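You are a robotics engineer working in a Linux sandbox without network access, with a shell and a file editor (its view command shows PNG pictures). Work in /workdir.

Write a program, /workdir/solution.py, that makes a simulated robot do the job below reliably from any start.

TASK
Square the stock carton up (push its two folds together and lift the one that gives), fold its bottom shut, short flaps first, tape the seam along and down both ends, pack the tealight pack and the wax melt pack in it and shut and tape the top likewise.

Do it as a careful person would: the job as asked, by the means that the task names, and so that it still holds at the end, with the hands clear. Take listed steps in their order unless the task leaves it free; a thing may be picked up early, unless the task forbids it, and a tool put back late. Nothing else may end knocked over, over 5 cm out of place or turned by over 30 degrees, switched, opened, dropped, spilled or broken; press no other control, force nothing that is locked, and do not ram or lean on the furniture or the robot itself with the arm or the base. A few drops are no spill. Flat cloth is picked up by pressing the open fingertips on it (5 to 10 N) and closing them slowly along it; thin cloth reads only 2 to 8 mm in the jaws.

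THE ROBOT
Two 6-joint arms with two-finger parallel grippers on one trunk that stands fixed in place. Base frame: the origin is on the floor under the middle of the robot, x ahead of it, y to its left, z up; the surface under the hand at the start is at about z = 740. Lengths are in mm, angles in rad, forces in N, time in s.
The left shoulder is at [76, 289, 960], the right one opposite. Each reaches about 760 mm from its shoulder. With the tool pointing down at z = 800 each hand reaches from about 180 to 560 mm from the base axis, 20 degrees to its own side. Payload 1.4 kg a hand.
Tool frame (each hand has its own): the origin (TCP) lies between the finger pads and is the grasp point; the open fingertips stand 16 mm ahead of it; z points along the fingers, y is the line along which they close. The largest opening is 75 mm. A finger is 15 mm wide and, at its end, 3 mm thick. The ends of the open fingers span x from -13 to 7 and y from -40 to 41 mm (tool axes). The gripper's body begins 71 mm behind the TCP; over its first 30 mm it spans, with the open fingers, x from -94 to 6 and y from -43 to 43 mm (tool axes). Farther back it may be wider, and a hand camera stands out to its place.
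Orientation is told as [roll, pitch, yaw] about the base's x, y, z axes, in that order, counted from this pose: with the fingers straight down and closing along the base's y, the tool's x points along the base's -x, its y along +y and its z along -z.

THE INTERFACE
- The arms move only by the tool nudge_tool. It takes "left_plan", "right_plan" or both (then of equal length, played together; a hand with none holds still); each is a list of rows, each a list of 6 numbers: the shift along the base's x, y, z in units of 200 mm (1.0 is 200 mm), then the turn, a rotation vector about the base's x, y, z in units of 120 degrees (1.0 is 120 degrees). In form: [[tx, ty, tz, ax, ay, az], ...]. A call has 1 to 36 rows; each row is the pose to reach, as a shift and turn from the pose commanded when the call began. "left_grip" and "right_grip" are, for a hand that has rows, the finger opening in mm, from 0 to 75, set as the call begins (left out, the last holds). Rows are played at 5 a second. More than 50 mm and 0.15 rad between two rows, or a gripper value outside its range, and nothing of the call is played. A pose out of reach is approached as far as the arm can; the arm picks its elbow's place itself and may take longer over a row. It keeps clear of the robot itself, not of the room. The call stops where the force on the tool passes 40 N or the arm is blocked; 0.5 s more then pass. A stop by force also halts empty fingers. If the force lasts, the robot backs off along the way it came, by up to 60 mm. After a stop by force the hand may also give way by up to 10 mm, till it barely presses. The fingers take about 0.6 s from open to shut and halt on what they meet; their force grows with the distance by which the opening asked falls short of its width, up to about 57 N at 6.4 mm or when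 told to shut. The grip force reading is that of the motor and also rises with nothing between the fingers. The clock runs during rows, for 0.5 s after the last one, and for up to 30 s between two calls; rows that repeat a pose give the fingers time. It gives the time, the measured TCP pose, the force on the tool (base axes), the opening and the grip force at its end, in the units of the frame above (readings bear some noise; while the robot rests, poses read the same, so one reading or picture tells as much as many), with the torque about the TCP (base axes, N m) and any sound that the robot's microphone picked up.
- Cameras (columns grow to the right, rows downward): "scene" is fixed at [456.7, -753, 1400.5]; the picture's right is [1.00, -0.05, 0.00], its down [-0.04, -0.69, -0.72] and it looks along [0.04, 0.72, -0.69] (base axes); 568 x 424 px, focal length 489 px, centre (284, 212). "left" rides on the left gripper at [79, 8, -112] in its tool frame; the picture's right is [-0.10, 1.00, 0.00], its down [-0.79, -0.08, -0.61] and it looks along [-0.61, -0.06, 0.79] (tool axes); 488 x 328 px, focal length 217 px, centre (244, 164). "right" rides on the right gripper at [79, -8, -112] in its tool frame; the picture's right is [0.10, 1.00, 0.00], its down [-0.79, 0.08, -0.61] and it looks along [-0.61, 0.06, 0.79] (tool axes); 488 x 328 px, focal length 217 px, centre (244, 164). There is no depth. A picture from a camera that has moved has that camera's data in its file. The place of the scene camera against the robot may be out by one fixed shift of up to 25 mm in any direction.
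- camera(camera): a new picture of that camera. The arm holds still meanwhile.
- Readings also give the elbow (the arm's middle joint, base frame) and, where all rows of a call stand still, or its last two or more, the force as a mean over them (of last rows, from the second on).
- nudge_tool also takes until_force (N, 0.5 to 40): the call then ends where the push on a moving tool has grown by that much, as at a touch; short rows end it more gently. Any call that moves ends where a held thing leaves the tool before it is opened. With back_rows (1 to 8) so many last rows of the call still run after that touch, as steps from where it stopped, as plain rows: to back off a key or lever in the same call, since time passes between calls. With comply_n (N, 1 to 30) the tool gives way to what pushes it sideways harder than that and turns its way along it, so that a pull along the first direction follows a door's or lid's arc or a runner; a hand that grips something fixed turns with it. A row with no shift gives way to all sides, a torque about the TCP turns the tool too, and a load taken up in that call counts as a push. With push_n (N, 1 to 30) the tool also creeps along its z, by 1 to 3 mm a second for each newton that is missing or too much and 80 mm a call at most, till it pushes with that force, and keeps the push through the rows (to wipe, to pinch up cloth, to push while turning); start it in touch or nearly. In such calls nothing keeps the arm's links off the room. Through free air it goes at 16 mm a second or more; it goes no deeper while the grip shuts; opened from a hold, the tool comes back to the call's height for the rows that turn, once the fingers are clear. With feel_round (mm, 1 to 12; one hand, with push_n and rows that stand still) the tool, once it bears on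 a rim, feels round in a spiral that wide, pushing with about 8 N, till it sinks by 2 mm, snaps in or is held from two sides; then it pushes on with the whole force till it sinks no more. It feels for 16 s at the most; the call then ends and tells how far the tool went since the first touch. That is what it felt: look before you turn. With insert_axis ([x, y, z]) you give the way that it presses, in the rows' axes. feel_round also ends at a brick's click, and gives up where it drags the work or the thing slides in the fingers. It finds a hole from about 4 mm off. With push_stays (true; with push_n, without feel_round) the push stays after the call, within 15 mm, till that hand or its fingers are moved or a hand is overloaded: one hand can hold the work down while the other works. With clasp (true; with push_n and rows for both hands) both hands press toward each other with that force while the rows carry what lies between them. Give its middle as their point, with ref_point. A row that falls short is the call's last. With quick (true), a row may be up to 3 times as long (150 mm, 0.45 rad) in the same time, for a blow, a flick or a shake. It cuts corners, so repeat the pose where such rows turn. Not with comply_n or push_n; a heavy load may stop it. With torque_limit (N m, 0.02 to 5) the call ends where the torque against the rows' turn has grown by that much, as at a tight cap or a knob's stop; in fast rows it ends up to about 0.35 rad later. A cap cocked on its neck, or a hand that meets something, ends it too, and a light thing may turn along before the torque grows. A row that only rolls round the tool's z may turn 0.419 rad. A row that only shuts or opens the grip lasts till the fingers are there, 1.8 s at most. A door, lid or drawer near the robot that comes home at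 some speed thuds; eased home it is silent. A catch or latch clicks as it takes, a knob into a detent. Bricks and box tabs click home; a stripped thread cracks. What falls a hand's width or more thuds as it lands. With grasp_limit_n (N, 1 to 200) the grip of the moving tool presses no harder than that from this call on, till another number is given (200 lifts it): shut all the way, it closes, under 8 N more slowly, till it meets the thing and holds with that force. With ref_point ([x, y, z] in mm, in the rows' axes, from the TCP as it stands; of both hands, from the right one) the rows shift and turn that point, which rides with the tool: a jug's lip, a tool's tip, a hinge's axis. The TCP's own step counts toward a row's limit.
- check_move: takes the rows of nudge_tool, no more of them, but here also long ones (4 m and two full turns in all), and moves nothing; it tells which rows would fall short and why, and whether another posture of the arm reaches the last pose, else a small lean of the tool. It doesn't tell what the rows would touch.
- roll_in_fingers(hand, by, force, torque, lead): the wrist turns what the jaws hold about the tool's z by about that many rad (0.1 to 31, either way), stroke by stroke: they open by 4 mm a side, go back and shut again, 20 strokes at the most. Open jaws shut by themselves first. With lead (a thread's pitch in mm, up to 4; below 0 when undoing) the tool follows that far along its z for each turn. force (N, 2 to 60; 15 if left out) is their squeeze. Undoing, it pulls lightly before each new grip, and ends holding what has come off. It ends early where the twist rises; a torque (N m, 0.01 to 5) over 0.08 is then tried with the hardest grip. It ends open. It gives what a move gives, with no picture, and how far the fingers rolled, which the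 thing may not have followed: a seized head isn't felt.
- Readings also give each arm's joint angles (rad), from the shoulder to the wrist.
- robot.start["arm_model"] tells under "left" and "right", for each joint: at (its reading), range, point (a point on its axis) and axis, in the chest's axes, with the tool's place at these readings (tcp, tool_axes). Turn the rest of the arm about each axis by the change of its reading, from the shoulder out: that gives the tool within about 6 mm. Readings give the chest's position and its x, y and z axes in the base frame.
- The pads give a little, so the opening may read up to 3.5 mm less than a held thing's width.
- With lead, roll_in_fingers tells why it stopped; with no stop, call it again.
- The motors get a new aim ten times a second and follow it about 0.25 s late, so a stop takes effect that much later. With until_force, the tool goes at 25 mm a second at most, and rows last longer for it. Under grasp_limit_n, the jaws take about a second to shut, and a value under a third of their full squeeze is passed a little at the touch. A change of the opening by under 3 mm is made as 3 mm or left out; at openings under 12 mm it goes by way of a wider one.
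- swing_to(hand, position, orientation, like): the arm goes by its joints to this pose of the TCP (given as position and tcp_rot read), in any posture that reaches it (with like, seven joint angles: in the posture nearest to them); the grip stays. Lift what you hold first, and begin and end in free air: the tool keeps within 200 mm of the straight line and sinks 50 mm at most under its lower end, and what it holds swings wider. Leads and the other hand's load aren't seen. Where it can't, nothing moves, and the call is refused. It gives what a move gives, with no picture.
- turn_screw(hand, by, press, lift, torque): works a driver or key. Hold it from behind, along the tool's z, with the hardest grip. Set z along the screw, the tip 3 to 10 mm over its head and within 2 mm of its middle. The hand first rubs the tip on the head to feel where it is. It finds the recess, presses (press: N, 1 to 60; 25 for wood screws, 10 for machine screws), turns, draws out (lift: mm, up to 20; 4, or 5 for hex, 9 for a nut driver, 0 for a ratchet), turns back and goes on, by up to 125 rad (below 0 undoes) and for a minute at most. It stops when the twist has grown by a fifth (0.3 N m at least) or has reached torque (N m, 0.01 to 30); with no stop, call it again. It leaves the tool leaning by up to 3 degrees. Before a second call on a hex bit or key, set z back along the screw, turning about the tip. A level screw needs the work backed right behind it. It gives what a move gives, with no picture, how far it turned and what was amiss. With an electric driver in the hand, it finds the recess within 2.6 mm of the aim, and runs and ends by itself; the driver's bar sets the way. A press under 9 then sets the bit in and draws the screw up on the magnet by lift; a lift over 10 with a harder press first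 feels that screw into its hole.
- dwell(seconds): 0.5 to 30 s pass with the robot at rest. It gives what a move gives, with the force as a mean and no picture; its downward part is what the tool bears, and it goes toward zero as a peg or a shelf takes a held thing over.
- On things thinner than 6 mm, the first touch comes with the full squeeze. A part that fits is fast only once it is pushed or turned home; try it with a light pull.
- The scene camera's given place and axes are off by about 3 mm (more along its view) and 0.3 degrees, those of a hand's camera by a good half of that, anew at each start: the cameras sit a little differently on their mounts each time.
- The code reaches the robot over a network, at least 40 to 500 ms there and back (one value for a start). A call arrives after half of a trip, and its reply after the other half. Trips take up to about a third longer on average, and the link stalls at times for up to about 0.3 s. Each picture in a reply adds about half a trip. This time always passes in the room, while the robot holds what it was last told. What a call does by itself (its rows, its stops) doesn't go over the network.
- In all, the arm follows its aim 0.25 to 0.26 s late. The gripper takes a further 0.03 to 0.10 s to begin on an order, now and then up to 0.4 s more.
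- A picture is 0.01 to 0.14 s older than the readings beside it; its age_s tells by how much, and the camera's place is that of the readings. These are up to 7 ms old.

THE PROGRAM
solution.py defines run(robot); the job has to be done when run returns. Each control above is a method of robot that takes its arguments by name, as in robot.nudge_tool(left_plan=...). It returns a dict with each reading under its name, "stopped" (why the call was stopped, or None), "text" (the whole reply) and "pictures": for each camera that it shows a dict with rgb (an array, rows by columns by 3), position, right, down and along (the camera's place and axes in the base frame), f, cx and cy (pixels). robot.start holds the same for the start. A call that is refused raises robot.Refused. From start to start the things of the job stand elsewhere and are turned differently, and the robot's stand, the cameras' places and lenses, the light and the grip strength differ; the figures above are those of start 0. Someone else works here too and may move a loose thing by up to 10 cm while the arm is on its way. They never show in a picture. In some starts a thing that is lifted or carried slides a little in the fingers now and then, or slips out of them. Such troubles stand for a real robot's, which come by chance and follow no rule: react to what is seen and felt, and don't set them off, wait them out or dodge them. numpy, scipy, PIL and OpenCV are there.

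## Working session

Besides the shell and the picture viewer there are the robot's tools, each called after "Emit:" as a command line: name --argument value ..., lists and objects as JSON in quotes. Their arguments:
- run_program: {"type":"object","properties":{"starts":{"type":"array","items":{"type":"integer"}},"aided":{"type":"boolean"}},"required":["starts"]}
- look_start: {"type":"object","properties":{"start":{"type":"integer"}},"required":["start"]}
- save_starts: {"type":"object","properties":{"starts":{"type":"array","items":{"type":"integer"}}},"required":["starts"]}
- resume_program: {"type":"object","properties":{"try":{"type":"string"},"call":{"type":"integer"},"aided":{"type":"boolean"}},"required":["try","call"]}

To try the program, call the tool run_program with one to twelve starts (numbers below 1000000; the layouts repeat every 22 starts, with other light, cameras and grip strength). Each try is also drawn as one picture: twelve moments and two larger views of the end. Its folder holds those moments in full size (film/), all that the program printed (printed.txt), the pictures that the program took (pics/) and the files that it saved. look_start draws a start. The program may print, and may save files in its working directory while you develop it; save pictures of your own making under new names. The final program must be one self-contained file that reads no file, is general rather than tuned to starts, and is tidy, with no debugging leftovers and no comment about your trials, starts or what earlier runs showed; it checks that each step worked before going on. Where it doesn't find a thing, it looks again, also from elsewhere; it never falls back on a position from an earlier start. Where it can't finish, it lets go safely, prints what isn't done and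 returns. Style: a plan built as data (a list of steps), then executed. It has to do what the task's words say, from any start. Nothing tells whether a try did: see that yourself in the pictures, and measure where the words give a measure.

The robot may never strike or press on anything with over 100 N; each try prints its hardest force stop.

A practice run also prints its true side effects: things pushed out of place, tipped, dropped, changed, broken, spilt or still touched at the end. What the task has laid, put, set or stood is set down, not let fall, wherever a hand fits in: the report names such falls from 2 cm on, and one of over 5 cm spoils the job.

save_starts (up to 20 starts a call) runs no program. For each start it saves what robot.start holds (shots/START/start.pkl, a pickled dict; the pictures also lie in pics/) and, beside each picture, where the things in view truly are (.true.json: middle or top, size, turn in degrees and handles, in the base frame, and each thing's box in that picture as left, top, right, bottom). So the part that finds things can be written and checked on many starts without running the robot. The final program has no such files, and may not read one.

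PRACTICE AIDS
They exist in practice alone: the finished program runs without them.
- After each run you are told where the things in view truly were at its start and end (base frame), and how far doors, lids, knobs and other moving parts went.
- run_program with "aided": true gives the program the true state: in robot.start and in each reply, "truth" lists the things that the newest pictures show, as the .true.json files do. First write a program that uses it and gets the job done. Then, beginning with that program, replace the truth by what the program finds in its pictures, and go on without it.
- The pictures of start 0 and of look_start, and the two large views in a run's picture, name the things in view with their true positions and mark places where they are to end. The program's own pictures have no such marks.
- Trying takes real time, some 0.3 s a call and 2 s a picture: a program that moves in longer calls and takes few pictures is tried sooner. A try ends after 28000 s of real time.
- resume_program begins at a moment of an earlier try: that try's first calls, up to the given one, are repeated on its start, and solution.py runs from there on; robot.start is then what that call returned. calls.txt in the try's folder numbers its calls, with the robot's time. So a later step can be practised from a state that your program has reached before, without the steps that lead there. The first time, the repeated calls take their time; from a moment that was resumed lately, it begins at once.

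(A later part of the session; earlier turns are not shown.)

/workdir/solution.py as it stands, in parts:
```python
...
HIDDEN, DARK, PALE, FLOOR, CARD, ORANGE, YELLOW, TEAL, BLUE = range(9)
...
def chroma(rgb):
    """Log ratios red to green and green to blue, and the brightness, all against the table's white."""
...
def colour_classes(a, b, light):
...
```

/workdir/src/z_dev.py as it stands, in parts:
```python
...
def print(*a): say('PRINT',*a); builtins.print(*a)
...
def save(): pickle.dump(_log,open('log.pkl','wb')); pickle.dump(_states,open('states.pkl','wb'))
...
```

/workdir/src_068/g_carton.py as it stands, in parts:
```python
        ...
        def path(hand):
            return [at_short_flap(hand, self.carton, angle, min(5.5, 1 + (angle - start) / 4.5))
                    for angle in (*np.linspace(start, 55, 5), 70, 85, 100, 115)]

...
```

Emit:
run_program --starts '[279,280,281,282,283,284,285,286,287,288]' --aided false

```text
start 279: the program ran to its end; ended at 824 s after 415 calls; force stops 0; side effects: none; picture: runs/091_start279/film.png
truly, at the start (base frame, mm): tealight pack middle [408.0, 130.0, 760.0], turned -120.0 degrees; stock carton inside top [310.0, -171.0, 823.0], turned -85.0 degrees; wax melt pack middle [608.0, 167.0, 758.0], turned -15.0 degrees; stock carton front bottom flap middle [263.0, -175.0, 742.0], turned to 0.0 degrees (shut 90.0, open 0.0); stock carton back bottom flap middle [278.0, -334.0, 751.0], turned to 0.0 degrees (shut 90.0, open 0.0); stock carton back wall middle [369.0, -326.0, 751.0], turned to 178.0 degrees (shut 90.0, open 0.0); stock carton left bottom flap middle [264.0, -145.0, 748.0], turned to 0.0 degrees (shut 90.0, open 0.0); stock carton left wall middle [352.0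, -136.0, 748.0], turned to 2.0 degrees (shut 90.0, open 0.0); stock carton front top flap middle [445.0, -158.0, 742.0], turned to 0.0 degrees (shut 90.0, open 0.0); stock carton back top flap middle [460.0, -317.0, 751.0], turned to 0.0 degrees (shut 90.0, open 0.0); stock carton left top flap middle [439.0, -128.0, 748.0], turned to 0.0 degrees (shut 90.0, open 0.0); blue tape gun middle [452.0, -591.0, 769.0], turned 10.0 degrees
truly, at the end (base frame, mm): stock carton middle [547.0, -36.0, 792.0], turned -92.0 degrees; stock carton right top flap middle [462.0, -108.0, 836.0], turned to 94.2 degrees (shut 90.0, open 0.0); stock carton right wall middle [462.0, -149.0, 792.0], turned to 87.6 degrees (shut 90.0, open 0.0); stock carton back top flap middle [424.0, -39.0, 843.0], turned to 90.2 degrees (shut 90.0, open 0.0); stock carton left wall middle [469.0, 75.0, 792.0], turned to 87.6 degrees (shut 90.0, open 0.0); stock carton left top flap middle [469.0, 34.0, 839.0], turned to 90.0 degrees (shut 90.0, open 0.0); stock carton back wall middle [384.0, -38.0, 792.0], turned to 92.4 degrees (shut 90.0, open 0.0); stock carton front top flap middle [507.0, -35.0, 843.0], turned to 90.3 degrees (shut 90.0, open 0.0); blue tape gun middle [454.0, -591.0, 769.0], turned 10.0 degrees
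truly, parts that move: stock carton front bottom flap turns from 90 (shut) to 0 (open) degrees: 0 at the start, -1.5 to 90.5 on the way, 90 at the end; stock carton back bottom flap turns from 90 (shut) to 0 (open) degrees: 0 at the start, 0 to 90.6 on the way, 90 at the end; stock carton back wall turns from 90 (shut) to 0 (open) degrees: 178 at the start, 45 to 178 on the way, 92.4 at the end; stock carton left bottom flap turns from 90 (shut) to 0 (open) degrees: 0 at the start, 0 to 159.9 on the way, 89.7 at the end; stock carton left wall turns from 90 (shut) to 0 (open) degrees: 2 at the start, 2 to 135 on the way, 87.6 at the end; stock carton front top flap turns from 90 (shut) to 0 (open) degrees: 0 at the start, -0.4 to 90.3 on the way, 90.3 at the end; stock carton back top flap turns from 90 (shut) to 0 (open) degrees: 0 at the start, -1.3 to 90.4 on the way, 90.2 at the end; stock carton left top flap turns from 90 (shut) to 0 (open) degrees: 0 at the start, -18.2 to 115 on the way, 90 at the end

start 280: the program ran to its end; ended at 855 s after 414 calls; force stops 0; side effects: none; picture: runs/091_start280/film.png
truly, at the start (base frame, mm): stock carton middle [437.0, -45.0, 742.0], turned -77.0 degrees; tealight pack middle [560.0, 274.0, 760.0], turned -148.0 degrees; stock carton inside top [394.0, -54.0, 823.0], turned -77.0 degrees; wax melt pack middle [542.0, 145.0, 758.0], turned 109.0 degrees; stock carton front bottom flap middle [348.0, -65.0, 742.0], turned to 0.0 degrees (shut 90.0, open 0.0); stock carton left bottom flap middle [346.0, -34.0, 748.0], turned to 0.0 degrees (shut 90.0, open 0.0); stock carton back bottom flap middle [384.0, -221.0, 751.0], turned to 0.0 degrees (shut 90.0, open 0.0); stock carton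 left wall middle [431.0, -15.0, 748.0], turned to 2.0 degrees (shut 90.0, open 0.0); stock carton back wall middle [473.0, -201.0, 751.0], turned to 178.0 degrees (shut 90.0, open 0.0); stock carton left top flap middle [516.0, 4.0, 748.0], turned to 0.0 degrees (shut 90.0, open 0.0); stock carton front top flap middle [527.0, -25.0, 742.0], turned to 0.0 degrees (shut 90.0, open 0.0); stock carton back top flap middle [562.0, -181.0, 751.0], turned to 0.0 degrees (shut 90.0, open 0.0)
truly, at the end (base frame, mm): stock carton middle [553.0, -28.0, 792.0], turned -88.0 degrees; stock carton right top flap middle [472.0, -104.0, 837.0], turned to 93.1 degrees (shut 90.0, open 0.0); stock carton right wall middle [475.0, -145.0, 792.0], turned to 87.6 degrees (shut 90.0, open 0.0); stock carton back top flap middle [431.0, -38.0, 843.0], turned to 90.2 degrees (shut 90.0, open 0.0); stock carton left wall middle [468.0, 79.0, 792.0], turned to 87.6 degrees (shut 90.0, open 0.0); stock carton back wall middle [390.0, -39.0, 792.0], turned to 92.4 degrees (shut 90.0, open 0.0); stock carton left top flap middle [471.0, 38.0, 839.0], turned to 90.0 degrees (shut 90.0, open 0.0); blue tape gun middle [488.0, -489.0, 769.0], turned 10.0 degrees; stock carton front top flap middle [513.0, -29.0, 843.0], turned to 90.3 degrees (shut 90.0, open 0.0)
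truly, parts that move: stock carton front bottom flap turns from 90 (shut) to 0 (open) degrees: 0 at the start, -1.5 to 90.5 on the way, 90 at the end; stock carton left bottom flap turns from 90 (shut) to 0 (open) degrees: 0 at the start, -1.7 to 161.6 on the way, 89.7 at the end; stock carton back bottom flap turns from 90 (shut) to 0 (open) degrees: 0 at the start, 0 to 90.6 on the way, 90 at the end; stock carton left wall turns from 90 (shut) to 0 (open) degrees: 2 at the start, 2 to 135 on the way, 87.6 at the end; stock carton back wall turns from 90 (shut) to 0 (open) degrees: 178 at the start, 45 to 178 on the way, 92.4 at the end; stock carton left top flap turns from 90 (shut) to 0 (open) degrees: 0 at the start, -17.9 to 123.5 on the way, 90 at the end; stock carton front top flap turns from 90 (shut) to 0 (open) degrees: 0 at the start, -0.3 to 90.3 on the way, 90.3 at the end; stock carton back top flap turns from 90 (shut) to 0 (open) degrees: 0 at the start, -2.1 to 90.4 on the way, 90.2 at the end

start 281: the program ran to its end; ended at 833 s after 437 calls; force stops 0; side effects: none; picture: runs/091_start281/film.png
truly, at the start (base frame, mm): stock carton middle [454.0, -121.0, 742.0], turned -117.0 degrees; tealight pack middle [345.0, 75.0, 760.0], turned -157.0 degrees; stock carton inside top [415.0, -101.0, 823.0], turned -117.0 degrees; wax melt pack middle [528.0, 133.0, 758.0], turned 154.0 degrees; stock carton back bottom flap middle [300.0, -222.0, 751.0], turned to 0.0 degrees (shut 90.0, open 0.0); stock carton back wall middle [381.0, -264.0, 751.0], turned to 178.0 degrees (shut 90.0, open 0.0); stock carton front bottom flap middle [373.0, -80.0, 742.0], turned to 0.0 degrees (shut 90.0, open 0.0); stock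 carton left bottom flap middle [390.0, -55.0, 748.0], turned to 0.0 degrees (shut 90.0, open 0.0); stock carton left wall middle [468.0, -95.0, 748.0], turned to 2.0 degrees (shut 90.0, open 0.0); stock carton back top flap middle [462.0, -305.0, 751.0], turned to 0.0 degrees (shut 90.0, open 0.0); stock carton front top flap middle [535.0, -163.0, 742.0], turned to 0.0 degrees (shut 90.0, open 0.0); stock carton left top flap middle [546.0, -134.0, 748.0], turned to 0.0 degrees (shut 90.0, open 0.0)
truly, at the end (base frame, mm): stock carton middle [549.0, -35.0, 792.0], turned -91.0 degrees; stock carton right top flap middle [465.0, -109.0, 836.0], turned to 93.8 degrees (shut 90.0, open 0.0); stock carton right wall middle [466.0, -149.0, 792.0], turned to 87.6 degrees (shut 90.0, open 0.0); stock carton back top flap middle [426.0, -40.0, 843.0], turned to 90.3 degrees (shut 90.0, open 0.0); stock carton left wall middle [468.0, 74.0, 792.0], turned to 87.6 degrees (shut 90.0, open 0.0); stock carton back wall middle [386.0, -40.0, 792.0], turned to 92.4 degrees (shut 90.0, open 0.0); stock carton left top flap middle [470.0, 34.0, 839.0], turned to 90.0 degrees (shut 90.0, open 0.0); stock carton front top flap middle [508.0, -35.0, 843.0], turned to 90.3 degrees (shut 90.0, open 0.0); blue tape gun middle [451.0, -592.0, 769.0], turned 10.0 degrees
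truly, parts that move: stock carton back bottom flap turns from 90 (shut) to 0 (open) degrees: 0 at the start, 0 to 90.5 on the way, 90 at the end; stock carton back wall turns from 90 (shut) to 0 (open) degrees: 178 at the start, 45 to 178 on the way, 92.4 at the end; stock carton front bottom flap turns from 90 (shut) to 0 (open) degrees: 0 at the start, -1.5 to 90.5 on the way, 90 at the end; stock carton left bottom flap turns from 90 (shut) to 0 (open) degrees: 0 at the start, -0.5 to 159.7 on the way, 89.7 at the end; stock carton left wall turns from 90 (shut) to 0 (open) degrees: 2 at the start, 2 to 135 on the way, 87.6 at the end; stock carton back top flap turns from 90 (shut) to 0 (open) degrees: 0 at the start, -1.4 to 90.4 on the way, 90.3 at the end; stock carton front top flap turns from 90 (shut) to 0 (open) degrees: 0 at the start, -0.6 to 90.3 on the way, 90.3 at the end; stock carton left top flap turns from 90 (shut) to 0 (open) degrees: 0 at the start, -17.6 to 117.4 on the way, 90 at the end
Could not set the packs aside: something is in the fingers' way

start 282: the program ran to its end; ended at 906 s after 445 calls; force stops 0; side effects: none; picture: runs/091_start282/film.png
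truly, at the start (base frame, mm): stock carton middle [408.0, -108.0, 742.0], turned 16.0 degrees; tealight pack middle [451.0, 261.0, 760.0], turned -166.0 degrees; stock carton inside top [421.0, -151.0, 823.0], turned 16.0 degrees; wax melt pack middle [483.0, 146.0, 758.0], turned 62.0 degrees; stock carton left bottom flap middle [404.0, -200.0, 748.0], turned to 0.0 degrees (shut 90.0, open 0.0); stock carton front bottom flap middle [434.0, -196.0, 742.0], turned to 0.0 degrees (shut 90.0, open 0.0); stock carton left wall middle [379.0, -117.0, 748.0], turned to 2.0 degrees (shut 90.0, open 0.0); stock carton left top flap middle [354.0, -33.0, 748.0], turned to 0.0 degrees (shut 90.0, open 0.0); stock carton front top flap middle [382.0, -20.0, 742.0], turned to 0.0 degrees (shut 90.0, open 0.0); stock carton back bottom flap middle [587.0, -151.0, 751.0], turned to 0.0 degrees (shut 90.0, open 0.0); stock carton back top flap middle [536.0, 25.0, 751.0], turned to 0.0 degrees (shut 90.0, open 0.0); stock carton back wall middle [561.0, -63.0, 751.0], turned to 178.0 degrees (shut 90.0, open 0.0); blue tape gun middle [452.0, -491.0, 769.0], turned 10.0 degrees
truly, at the end (base frame, mm): stock carton middle [556.0, -29.0, 792.0], turned -87.0 degrees; stock carton right top flap middle [477.0, -108.0, 839.0], turned to 90.2 degrees (shut 90.0, open 0.0); stock carton right wall middle [481.0, -149.0, 792.0], turned to 87.6 degrees (shut 90.0, open 0.0); stock carton back top flap middle [434.0, -43.0, 843.0], turned to 90.2 degrees (shut 90.0, open 0.0); blue tape gun middle [453.0, -494.0, 769.0], turned 10.0 degrees; stock carton back wall middle [393.0, -45.0, 792.0], turned to 92.4 degrees (shut 90.0, open 0.0); stock carton left wall middle [468.0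, 75.0, 792.0], turned to 87.6 degrees (shut 90.0, open 0.0); stock carton left top flap middle [472.0, 34.0, 839.0], turned to 90.0 degrees (shut 90.0, open 0.0); stock carton front top flap middle [515.0, -31.0, 843.0], turned to 90.3 degrees (shut 90.0, open 0.0)
truly, parts that move: stock carton left bottom flap turns from 90 (shut) to 0 (open) degrees: 0 at the start, -3.7 to 160.1 on the way, 89.7 at the end; stock carton front bottom flap turns from 90 (shut) to 0 (open) degrees: 0 at the start, -1.5 to 90.5 on the way, 90 at the end; stock carton left wall turns from 90 (shut) to 0 (open) degrees: 2 at the start, 2 to 135 on the way, 87.6 at the end; stock carton left top flap turns from 90 (shut) to 0 (open) degrees: 0 at the start, -18.2 to 114.7 on the way, 90 at the end; stock carton front top flap turns from 90 (shut) to 0 (open) degrees: 0 at the start, -0.2 to 90.3 on the way, 90.3 at the end; stock carton back bottom flap turns from 90 (shut) to 0 (open) degrees: 0 at the start, -0.6 to 90.5 on the way, 90 at the end; stock carton back top flap turns from 90 (shut) to 0 (open) degrees: 0 at the start, -1.3 to 90.3 on the way, 90.2 at the end; stock carton back wall turns from 90 (shut) to 0 (open) degrees: 178 at the start, 45 to 178 on the way, 92.4 at the end
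Could not tape the top: a pose was out of reach

start 283: the program ran to its end; ended at 835 s after 429 calls; force stops 0; side effects: none; picture: runs/091_start283/film.png
truly, at the start (base frame, mm): stock carton middle [450.0, -233.0, 742.0], turned -69.0 degrees; tealight pack middle [506.0, 135.0, 760.0], turned -25.0 degrees; stock carton inside top [408.0, -249.0, 823.0], turned -69.0 degrees; wax melt pack middle [581.0, 7.0, 758.0], turned -163.0 degrees; stock carton front bottom flap middle [365.0, -266.0, 742.0], turned to 0.0 degrees (shut 90.0, open 0.0); stock carton left bottom flap middle [358.0, -236.0, 748.0], turned to 0.0 degrees (shut 90.0, open 0.0); stock carton back bottom flap middle [422.0, -415.0, 751.0], turned to 0.0 degrees (shut 90.0, open 0.0); stock carton left wall middle [439.0, -205.0, 748.0], turned to 2.0 degrees (shut 90.0, open 0.0); stock carton back wall middle [508.0, -382.0, 751.0], turned to 178.0 degrees (shut 90.0, open 0.0); stock carton left top flap middle [521.0, -173.0, 748.0], turned to 0.0 degrees (shut 90.0, open 0.0); stock carton front top flap middle [535.0, -200.0, 742.0], turned to 0.0 degrees (shut 90.0, open 0.0); stock carton back top flap middle [593.0, -349.0, 751.0], turned to 0.0 degrees (shut 90.0, open 0.0); blue tape gun middle [502.0, -641.0, 769.0], turned 10.0 degrees
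truly, at the end (base frame, mm): stock carton middle [561.0, -36.0, 792.0], turned -90.0 degrees; stock carton right top flap middle [478.0, -111.0, 836.0], turned to 94.8 degrees (shut 90.0, open 0.0); stock carton right wall middle [479.0, -151.0, 792.0], turned to 87.6 degrees (shut 90.0, open 0.0); stock carton back top flap middle [438.0, -43.0, 843.0], turned to 90.2 degrees (shut 90.0, open 0.0); stock carton left wall middle [479.0, 72.0, 792.0], turned to 87.6 degrees (shut 90.0, open 0.0); stock carton back wall middle [397.0, -43.0, 792.0], turned to 92.4 degrees (shut 90.0, open 0.0); stock carton left top flap middle [481.0, 32.0, 839.0], turned to 90.0 degrees (shut 90.0, open 0.0); stock carton front top flap middle [520.0, -36.0, 843.0], turned to 90.3 degrees (shut 90.0, open 0.0)
truly, parts that move: stock carton front bottom flap turns from 90 (shut) to 0 (open) degrees: 0 at the start, -1.5 to 90.5 on the way, 90 at the end; stock carton left bottom flap turns from 90 (shut) to 0 (open) degrees: 0 at the start, 0 to 160.2 on the way, 89.7 at the end; stock carton back bottom flap turns from 90 (shut) to 0 (open) degrees: 0 at the start, 0 to 90.6 on the way, 90 at the end; stock carton left wall turns from 90 (shut) to 0 (open) degrees: 2 at the start, 2 to 135 on the way, 87.6 at the end; stock carton back wall turns from 90 (shut) to 0 (open) degrees: 178 at the start, 45 to 178 on the way, 92.4 at the end; stock carton left top flap turns from 90 (shut) to 0 (open) degrees: 0 at the start, -17.9 to 117.3 on the way, 90 at the end; stock carton front top flap turns from 90 (shut) to 0 (open) degrees: 0 at the start, 0 to 90.3 on the way, 90.3 at the end; stock carton back top flap turns from 90 (shut) to 0 (open) degrees: 0 at the start, -1.4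 to 90.3 on the way, 90.2 at the end

start 284: the program ran to its end; ended at 805 s after 428 calls; force stops 0; side effects: none; picture: runs/091_start284/film.png
truly, at the start (base frame, mm): stock carton middle [511.0, -115.0, 742.0], turned -80.0 degrees; tealight pack middle [459.0, 174.0, 760.0], turned -77.0 degrees; stock carton inside top [467.0, -122.0, 823.0], turned -80.0 degrees; wax melt pack middle [617.0, 169.0, 758.0], turned 140.0 degrees; stock carton left bottom flap middle [420.0, -100.0, 748.0], turned to 0.0 degrees (shut 90.0, open 0.0); stock carton front bottom flap middle [421.0, -130.0, 742.0], turned to 0.0 degrees (shut 90.0, open 0.0); stock carton back bottom flap middle [448.0, -288.0, 751.0], turned to 0.0 degrees (shut 90.0, open 0.0); stock carton left wall middle [506.0, -85.0, 748.0], turned to 2.0 degrees (shut 90.0, open 0.0); stock carton right bottom flap middle [457.0, -317.0, 745.0], turned to -0.0 degrees (shut 90.0, open 0.0); stock carton back wall middle [538.0, -272.0, 751.0], turned to 178.0 degrees (shut 90.0, open 0.0); stock carton right wall middle [544.0, -302.0, 745.0], turned to 2.0 degrees (shut 90.0, open 0.0); stock carton left top flap middle [592.0, -70.0, 748.0], turned to 0.0 degrees (shut 90.0, open 0.0); stock carton front top flap middle [601.0, -99.0, 742.0], turned to 0.0 degrees (shut 90.0, open 0.0); stock carton back top flap middle [628.0, -257.0, 751.0], turned to 0.0 degrees (shut 90.0, open 0.0); stock carton right top flap middle [630.0, -287.0, 745.0], turned to -0.0 degrees (shut 90.0, open 0.0)
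truly, at the end (base frame, mm): stock carton middle [549.0, -31.0, 792.0], turned -89.0 degrees; stock carton right top flap middle [467.0, -107.0, 836.0], turned to 94.4 degrees (shut 90.0, open 0.0); stock carton right wall middle [469.0, -147.0, 792.0], turned to 87.6 degrees (shut 90.0, open 0.0); stock carton back top flap middle [426.0, -40.0, 843.0], turned to 90.2 degrees (shut 90.0, open 0.0); stock carton left wall middle [465.0, 76.0, 792.0], turned to 87.6 degrees (shut 90.0, open 0.0); stock carton back wall middle [386.0, -40.0, 792.0], turned to 92.4 degrees (shut 90.0, open 0.0); stock carton left top flap middle [467.0, 36.0, 839.0], turned to 90.0 degrees (shut 90.0, open 0.0); stock carton front top flap middle [508.0, -31.0, 843.0], turned to 90.3 degrees (shut 90.0, open 0.0); blue tape gun middle [552.0, -595.0, 769.0], turned 9.0 degrees
truly, parts that move: stock carton left bottom flap turns from 90 (shut) to 0 (open) degrees: 0 at the start, -1.4 to 160.9 on the way, 89.7 at the end; stock carton front bottom flap turns from 90 (shut) to 0 (open) degrees: 0 at the start, -1.5 to 90.5 on the way, 90 at the end; stock carton back bottom flap turns from 90 (shut) to 0 (open) degrees: 0 at the start, 0 to 90.5 on the way, 90 at the end; stock carton left wall turns from 90 (shut) to 0 (open) degrees: 2 at the start, 2 to 135 on the way, 87.6 at the end; stock carton right bottom flap turns from 90 (shut) to 0 (open) degrees: -0 at the start, -1.3 to 159.7 on the way, 89.7 at the end; stock carton back wall turns from 90 (shut) to 0 (open) degrees: 178 at the start, 45 to 178 on the way, 92.4 at the end; stock carton right wall turns from 90 (shut) to 0 (open) degrees: 2 at the start, 2 to 135 on the way, 87.6 at the end; stock carton left top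 flap turns from 90 (shut) to 0 (open) degrees: 0 at the start, -17.8 to 114.8 on the way, 90 at the end

start 285: the program ran to its end; ended at 891 s after 460 calls; force stops 0; side effects: none; picture: runs/091_start285/film.png
truly, at the start (base frame, mm): stock carton middle [494.0, -215.0, 742.0], turned -78.0 degrees; tealight pack middle [457.0, 21.0, 760.0], turned -123.0 degrees; stock carton inside top [451.0, -225.0, 823.0], turned -78.0 degrees; wax melt pack middle [620.0, 131.0, 758.0], turned -55.0 degrees; stock carton front bottom flap middle [405.0, -234.0, 742.0], turned to 0.0 degrees (shut 90.0, open 0.0); stock carton left bottom flap middle [403.0, -204.0, 748.0], turned to 0.0 degrees (shut 90.0, open 0.0); stock carton back bottom flap middle [438.0, -391.0, 751.0], turned to 0.0 degrees (shut 90.0, open 0.0); stock carton left wall middle [488.0, -186.0, 748.0], turned to 2.0 degrees (shut 90.0, open 0.0); stock carton back wall middle [528.0, -372.0, 751.0], turned to 178.0 degrees (shut 90.0, open 0.0); stock carton left top flap middle [574.0, -168.0, 748.0], turned to 0.0 degrees (shut 90.0, open 0.0); stock carton front top flap middle [584.0, -196.0, 742.0], turned to 0.0 degrees (shut 90.0, open 0.0); stock carton back top flap middle [617.0, -353.0, 751.0], turned to 0.0 degrees (shut 90.0, open 0.0); blue tape gun middle [502.0, -591.0, 769.0], turned 10.0 degrees
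truly, at the end (base frame, mm): stock carton middle [559.0, -42.0, 792.0], turned -93.0 degrees; stock carton right top flap middle [471.0, -111.0, 836.0], turned to 93.8 degrees (shut 90.0, open 0.0); stock carton right wall middle [470.0, -152.0, 792.0], turned to 87.6 degrees (shut 90.0, open 0.0); stock carton back top flap middle [436.0, -41.0, 843.0], turned to 90.3 degrees (shut 90.0, open 0.0); stock carton left wall middle [483.0, 71.0, 792.0], turned to 87.6 degrees (shut 90.0, open 0.0); stock carton left top flap middle [483.0, 31.0, 839.0], turned to 90.0 degrees (shut 90.0, open 0.0); stock carton back wall middle [395.0, -39.0, 792.0], turned to 92.4 degrees (shut 90.0, open 0.0); stock carton front top flap middle [518.0, -40.0, 843.0], turned to 90.3 degrees (shut 90.0, open 0.0); blue tape gun middle [500.0, -592.0, 769.0], turned 9.0 degrees
truly, parts that move: stock carton front bottom flap turns from 90 (shut) to 0 (open) degrees: 0 at the start, -1.5 to 90.5 on the way, 90 at the end; stock carton left bottom flap turns from 90 (shut) to 0 (open) degrees: 0 at the start, -0.7 to 161.1 on the way, 89.7 at the end; stock carton back bottom flap turns from 90 (shut) to 0 (open) degrees: 0 at the start, 0 to 90.5 on the way, 90 at the end; stock carton left wall turns from 90 (shut) to 0 (open) degrees: 2 at the start, 2 to 135 on the way, 87.6 at the end; stock carton back wall turns from 90 (shut) to 0 (open) degrees: 178 at the start, 45 to 178 on the way, 92.4 at the end; stock carton left top flap turns from 90 (shut) to 0 (open) degrees: 0 at the start, -18.3 to 124.9 on the way, 90 at the end; stock carton front top flap turns from 90 (shut) to 0 (open) degrees: 0 at the start, -0.5 to 90.3 on the way, 90.3 at the end; stock carton back top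 flap turns from 90 (shut) to 0 (open) degrees: 0 at the start, -1.5 to 90.4 on the way, 90.3 at the end
Could not pack the wax melt pack: the wax melt pack has slid in the fingers

start 286: the program ran to its end; ended at 937 s after 435 calls; force stops 0; side effects: none; picture: runs/091_start286/film.png
truly, at the start (base frame, mm): stock carton middle [487.0, -146.0, 742.0], turned -82.0 degrees; tealight pack middle [432.0, 136.0, 760.0], turned -108.0 degrees; stock carton inside top [443.0, -152.0, 823.0], turned -82.0 degrees; wax melt pack middle [639.0, 92.0, 758.0], turned 118.0 degrees; stock carton left bottom flap middle [396.0, -128.0, 748.0], turned to 0.0 degrees (shut 90.0, open 0.0); stock carton front bottom flap middle [396.0, -159.0, 742.0], turned to 0.0 degrees (shut 90.0, open 0.0); stock carton left wall middle [482.0, -116.0, 748.0], turned to 2.0 degrees (shut 90.0, open 0.0); stock carton back bottom flap middle [420.0, -317.0, 751.0], turned to 0.0 degrees (shut 90.0, open 0.0); stock carton right bottom flap middle [428.0, -346.0, 745.0], turned to -0.0 degrees (shut 90.0, open 0.0); stock carton back wall middle [510.0, -304.0, 751.0], turned to 178.0 degrees (shut 90.0, open 0.0); stock carton left top flap middle [569.0, -103.0, 748.0], turned to 0.0 degrees (shut 90.0, open 0.0); stock carton front top flap middle [577.0, -132.0, 742.0], turned to 0.0 degrees (shut 90.0, open 0.0); stock carton back top flap middle [600.0, -290.0, 751.0], turned to 0.0 degrees (shut 90.0, open 0.0); stock carton right top flap middle [601.0, -321.0, 745.0], turned to -0.0 degrees (shut 90.0, open 0.0); blue tape gun middle [502.0, -491.0, 769.0], turned 10.0 degrees
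truly, at the end (base frame, mm): stock carton middle [553.0, -33.0, 792.0], turned -90.0 degrees; stock carton right top flap middle [470.0, -108.0, 836.0], turned to 95.1 degrees (shut 90.0, open 0.0); stock carton right wall middle [471.0, -148.0, 792.0], turned to 87.6 degrees (shut 90.0, open 0.0); stock carton back top flap middle [430.0, -40.0, 843.0], turned to 90.2 degrees (shut 90.0, open 0.0); stock carton left wall middle [470.0, 75.0, 792.0], turned to 87.6 degrees (shut 90.0, open 0.0); stock carton left top flap middle [472.0, 35.0, 839.0], turned to 90.0 degrees (shut 90.0, open 0.0); stock carton back wall middle [389.0, -40.0, 792.0], turned to 92.4 degrees (shut 90.0, open 0.0); blue tape gun middle [501.0, -496.0, 769.0], turned 10.0 degrees; stock carton front top flap middle [512.0, -33.0, 843.0], turned to 90.3 degrees (shut 90.0, open 0.0)
truly, parts that move: stock carton left bottom flap turns from 90 (shut) to 0 (open) degrees: 0 at the start, -0.7 to 159.5 on the way, 89.7 at the end; stock carton front bottom flap turns from 90 (shut) to 0 (open) degrees: 0 at the start, -1.5 to 90.5 on the way, 90 at the end; stock carton left wall turns from 90 (shut) to 0 (open) degrees: 2 at the start, 2 to 135 on the way, 87.6 at the end; stock carton back bottom flap turns from 90 (shut) to 0 (open) degrees: 0 at the start, 0 to 90.6 on the way, 90 at the end; stock carton right bottom flap turns from 90 (shut) to 0 (open) degrees: -0 at the start, -1.7 to 160.8 on the way, 89.7 at the end; stock carton back wall turns from 90 (shut) to 0 (open) degrees: 178 at the start, 45 to 178 on the way, 92.4 at the end; stock carton left top flap turns from 90 (shut) to 0 (open) degrees: 0 at the start, -18 to 118.3 on the way, 90 at the end; stock carton front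 top flap turns from 90 (shut) to 0 (open) degrees: 0 at the start, -0.2 to 90.3 on the way, 90.3 at the end

start 287: the program ran to its end; ended at 845 s after 434 calls; force stops 0; side effects: none; picture: runs/091_start287/film.png
truly, at the start (base frame, mm): stock carton middle [461.0, -206.0, 742.0], turned -82.0 degrees; tealight pack middle [445.0, 49.0, 760.0], turned 107.0 degrees; stock carton inside top [417.0, -212.0, 823.0], turned -82.0 degrees; wax melt pack middle [568.0, 13.0, 758.0], turned 178.0 degrees; stock carton left bottom flap middle [370.0, -189.0, 748.0], turned to 0.0 degrees (shut 90.0, open 0.0); stock carton front bottom flap middle [371.0, -219.0, 742.0], turned to 0.0 degrees (shut 90.0, open 0.0); stock carton left wall middle [457.0, -176.0, 748.0], turned to 2.0 degrees (shut 90.0, open 0.0); stock carton back bottom flap middle [394.0, -377.0, 751.0], turned to 0.0 degrees (shut 90.0, open 0.0); stock carton back wall middle [484.0, -364.0, 751.0], turned to 178.0 degrees (shut 90.0, open 0.0); stock carton left top flap middle [543.0, -164.0, 748.0], turned to 0.0 degrees (shut 90.0, open 0.0); stock carton front top flap middle [551.0, -193.0, 742.0], turned to 0.0 degrees (shut 90.0, open 0.0); stock carton back top flap middle [574.0, -351.0, 751.0], turned to 0.0 degrees (shut 90.0, open 0.0)
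truly, at the end (base frame, mm): stock carton middle [546.0, -40.0, 792.0], turned -91.0 degrees; stock carton right top flap middle [461.0, -112.0, 835.0], turned to 95.8 degrees (shut 90.0, open 0.0); stock carton right wall middle [462.0, -153.0, 792.0], turned to 87.6 degrees (shut 90.0, open 0.0); stock carton back top flap middle [423.0, -43.0, 843.0], turned to 90.2 degrees (shut 90.0, open 0.0); stock carton left wall middle [467.0, 71.0, 792.0], turned to 87.6 degrees (shut 90.0, open 0.0); stock carton left top flap middle [468.0, 30.0, 839.0], turned to 90.0 degrees (shut 90.0, open 0.0); stock carton back wall middle [383.0, -43.0, 792.0], turned to 92.4 degrees (shut 90.0, open 0.0); stock carton front top flap middle [506.0, -39.0, 843.0], turned to 90.3 degrees (shut 90.0, open 0.0); blue tape gun middle [501.0, -594.0, 769.0], turned 10.0 degrees
truly, parts that move: stock carton left bottom flap turns from 90 (shut) to 0 (open) degrees: 0 at the start, -0.1 to 160.8 on the way, 89.7 at the end; stock carton front bottom flap turns from 90 (shut) to 0 (open) degrees: 0 at the start, -1.5 to 90.5 on the way, 90 at the end; stock carton left wall turns from 90 (shut) to 0 (open) degrees: 2 at the start, 2 to 135 on the way, 87.6 at the end; stock carton back bottom flap turns from 90 (shut) to 0 (open) degrees: 0 at the start, 0 to 90.5 on the way, 90 at the end; stock carton back wall turns from 90 (shut) to 0 (open) degrees: 178 at the start, 45 to 178 on the way, 92.4 at the end; stock carton left top flap turns from 90 (shut) to 0 (open) degrees: 0 at the start, -18.5 to 116.8 on the way, 90 at the end; stock carton front top flap turns from 90 (shut) to 0 (open) degrees: 0 at the start, -0.7 to 90.3 on the way, 90.3 at the end; stock carton back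 top flap turns from 90 (shut) to 0 (open) degrees: 0 at the start, -1.2 to 90.4 on the way, 90.2 at the end

start 288: the program ran to its end; ended at 951 s after 446 calls; force stops 0; side effects: none; picture: runs/091_start288/film.png
truly, at the start (base frame, mm): stock carton middle [495.0, -125.0, 742.0], turned -59.0 degrees; tealight pack middle [393.0, 104.0, 760.0], turned -40.0 degrees; stock carton inside top [457.0, -148.0, 823.0], turned -59.0 degrees; wax melt pack middle [697.0, 109.0, 758.0], turned -178.0 degrees; stock carton left bottom flap middle [405.0, -145.0, 748.0], turned to 0.0 degrees (shut 90.0, open 0.0); stock carton front bottom flap middle [417.0, -173.0, 742.0], turned to 0.0 degrees (shut 90.0, open 0.0); stock carton left wall middle [479.0, -100.0, 748.0], turned to 2.0 degrees (shut 90.0, open 0.0); stock carton back bottom flap middle [499.0, -310.0, 751.0], turned to 0.0 degrees (shut 90.0, open 0.0); stock carton left top flap middle [554.0, -54.0, 748.0], turned to 0.0 degrees (shut 90.0, open 0.0); stock carton right bottom flap middle [518.0, -333.0, 745.0], turned to -0.0 degrees (shut 90.0, open 0.0); stock carton front top flap middle [573.0, -78.0, 742.0], turned to 0.0 degrees (shut 90.0, open 0.0); stock carton back wall middle [577.0, -262.0, 751.0], turned to 178.0 degrees (shut 90.0, open 0.0)
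truly, at the end (base frame, mm): stock carton middle [548.0, -36.0, 792.0], turned -90.0 degrees; stock carton right top flap middle [465.0, -110.0, 835.0], turned to 95.3 degrees (shut 90.0, open 0.0); stock carton right wall middle [467.0, -151.0, 792.0], turned to 87.6 degrees (shut 90.0, open 0.0); stock carton back top flap middle [425.0, -42.0, 843.0], turned to 90.3 degrees (shut 90.0, open 0.0); stock carton left wall middle [466.0, 73.0, 792.0], turned to 87.6 degrees (shut 90.0, open 0.0); stock carton back wall middle [385.0, -43.0, 792.0], turned to 92.4 degrees (shut 90.0, open 0.0); stock carton left top flap middle [468.0, 32.0, 839.0], turned to 90.0 degrees (shut 90.0, open 0.0); stock carton front top flap middle [508.0, -36.0, 843.0], turned to 90.3 degrees (shut 90.0, open 0.0); blue tape gun middle [487.0, -538.0, 769.0], turned 8.0 degrees
truly, parts that move: stock carton left bottom flap turns from 90 (shut) to 0 (open) degrees: 0 at the start, -0.9 to 160.7 on the way, 89.7 at the end; stock carton front bottom flap turns from 90 (shut) to 0 (open) degrees: 0 at the start, -1.5 to 90.5 on the way, 90 at the end; stock carton left wall turns from 90 (shut) to 0 (open) degrees: 2 at the start, 2 to 135 on the way, 87.6 at the end; stock carton back bottom flap turns from 90 (shut) to 0 (open) degrees: 0 at the start, 0 to 90.7 on the way, 90 at the end; stock carton left top flap turns from 90 (shut) to 0 (open) degrees: 0 at the start, -17.3 to 117.9 on the way, 90 at the end; stock carton right bottom flap turns from 90 (shut) to 0 (open) degrees: -0 at the start, -1.4 to 162.9 on the way, 89.7 at the end; stock carton front top flap turns from 90 (shut) to 0 (open) degrees: 0 at the start, -0.9 to 90.3 on the way, 90.3 at the end; stock carton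 back wall turns from 90 (shut) to 0 (open) degrees: 178 at the start, 45 to 178 on the way, 92.4 at the end
```

```bash
cd /workdir; python3 - <<'E'
import glob,os
from PIL import Image, ImageDraw
runs=[f'runs/091_start{s}' for s in range(279,289)]+['runs/089_start269','runs/089_start273']
W=Image.new('RGB',(6*260,4*200))
for i,d in enumerate(runs):
    fs=sorted(glob.glob(d+'/pics/*.png'))
    k=max(j for j,f in enumerate(fs) if 'left' in f)
    for j,f in enumerate(fs[k:k+2]):
        im=Image.open(f).convert('RGB').crop((144,0,344,154)).resize((260,200),Image.LANCZOS)
        ImageDraw.Draw(im).text((2,2),d[-3:]+' '+os.path.basename(f),fill=(0,160,0))
        n=2*i+j; W.paste(im,((n%6)*260,(n//6)*200))
W.save('v/a.png')
E
```

```text
(no output)
```

View /workdir/v/a.png

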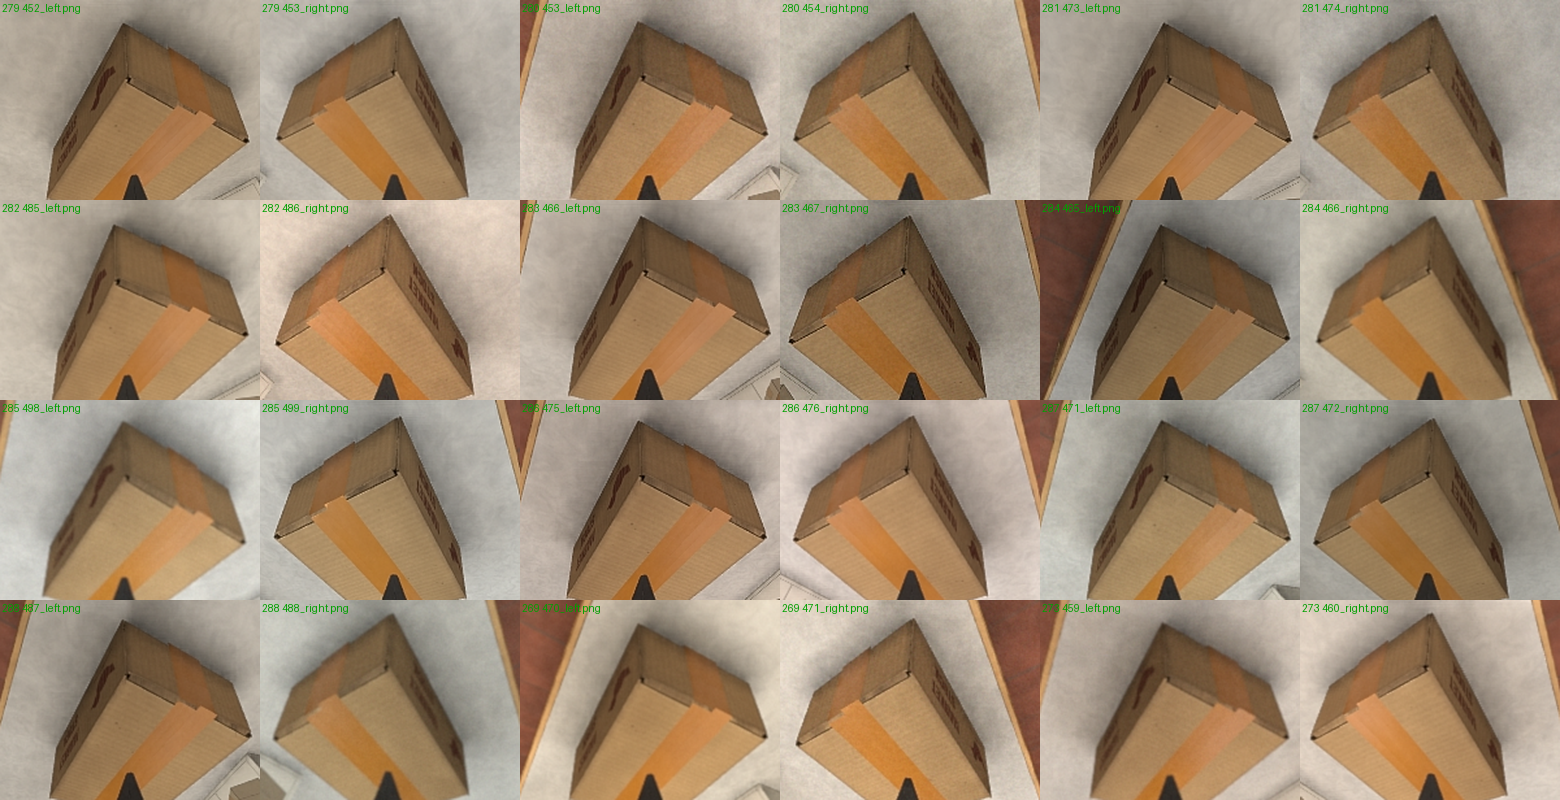

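```bash
cd /workdir && cmp solution.py final_089.py && python3 - <<'E'
import glob,os,json
from PIL import Image, ImageDraw
exec(open('solution.py').read())
runs=sorted(glob.glob('runs/089_start*')+glob.glob('runs/091_start*'))
tiles=[]
for d in runs:
    for f in sorted(glob.glob(d+'/pics/*left.png'))[::-1]:
        im=Image.open(f).convert('RGB'); c=colour_classes(*chroma(np.asarray(im,np.float32)))
        if (c==YELLOW).sum()>700 and (c==TEAL).sum()>700:
            t=im.crop((124,0,364,200)).resize((180,150),Image.LANCZOS); ImageDraw.Draw(t).text((2,2),d[-3:]+' '+os.path.basename(f)[:3],fill=(0,255,0)); tiles.append(t); break
    else: print('none',d)
tiles+=[Image.new('RGB',(180,150))]*(-len(tiles)%2)
for s in (267,268,271,272,274,275,276,277,278):
    fs=sorted(glob.glob(f'runs/089_start{s}/pics/*.png')); k=max(j for j,f in enumerate(fs) if 'left' in f)
    for f in fs[k:k+2]:
        t=Image.open(f).convert('RGB').crop((148,0,340,160)).resize((180,150),Image.LANCZOS); ImageDraw.Draw(t).text((2,2),str(s),fill=(0,120,0)); tiles.append(t)
W=Image.new('RGB',(8*180,150*((len(tiles)+7)//8)))
for n,t in enumerate(tiles): W.paste(t,((n%8)*180,(n//8)*150))
W.save('v/a.png')
E
```

```text
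(no output)
```

View /workdir/v/a.png

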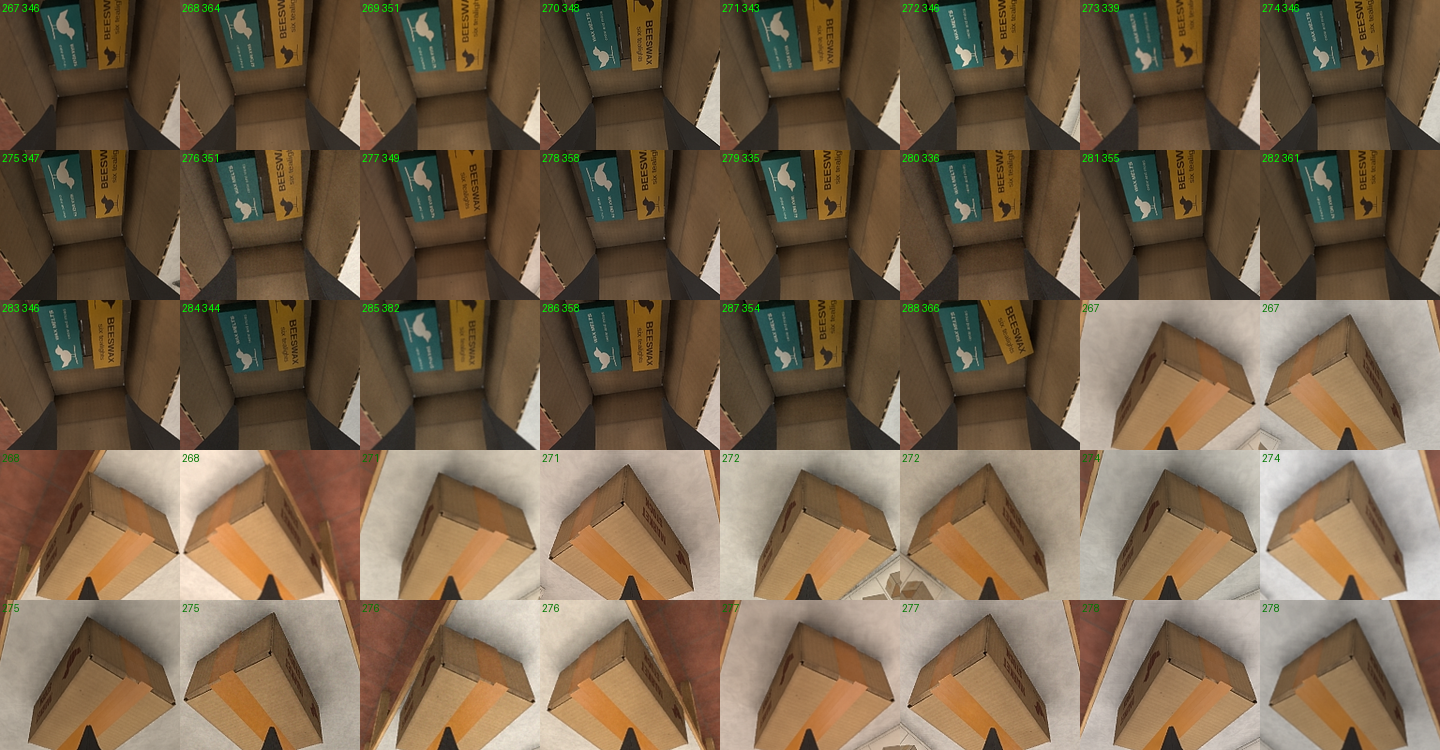

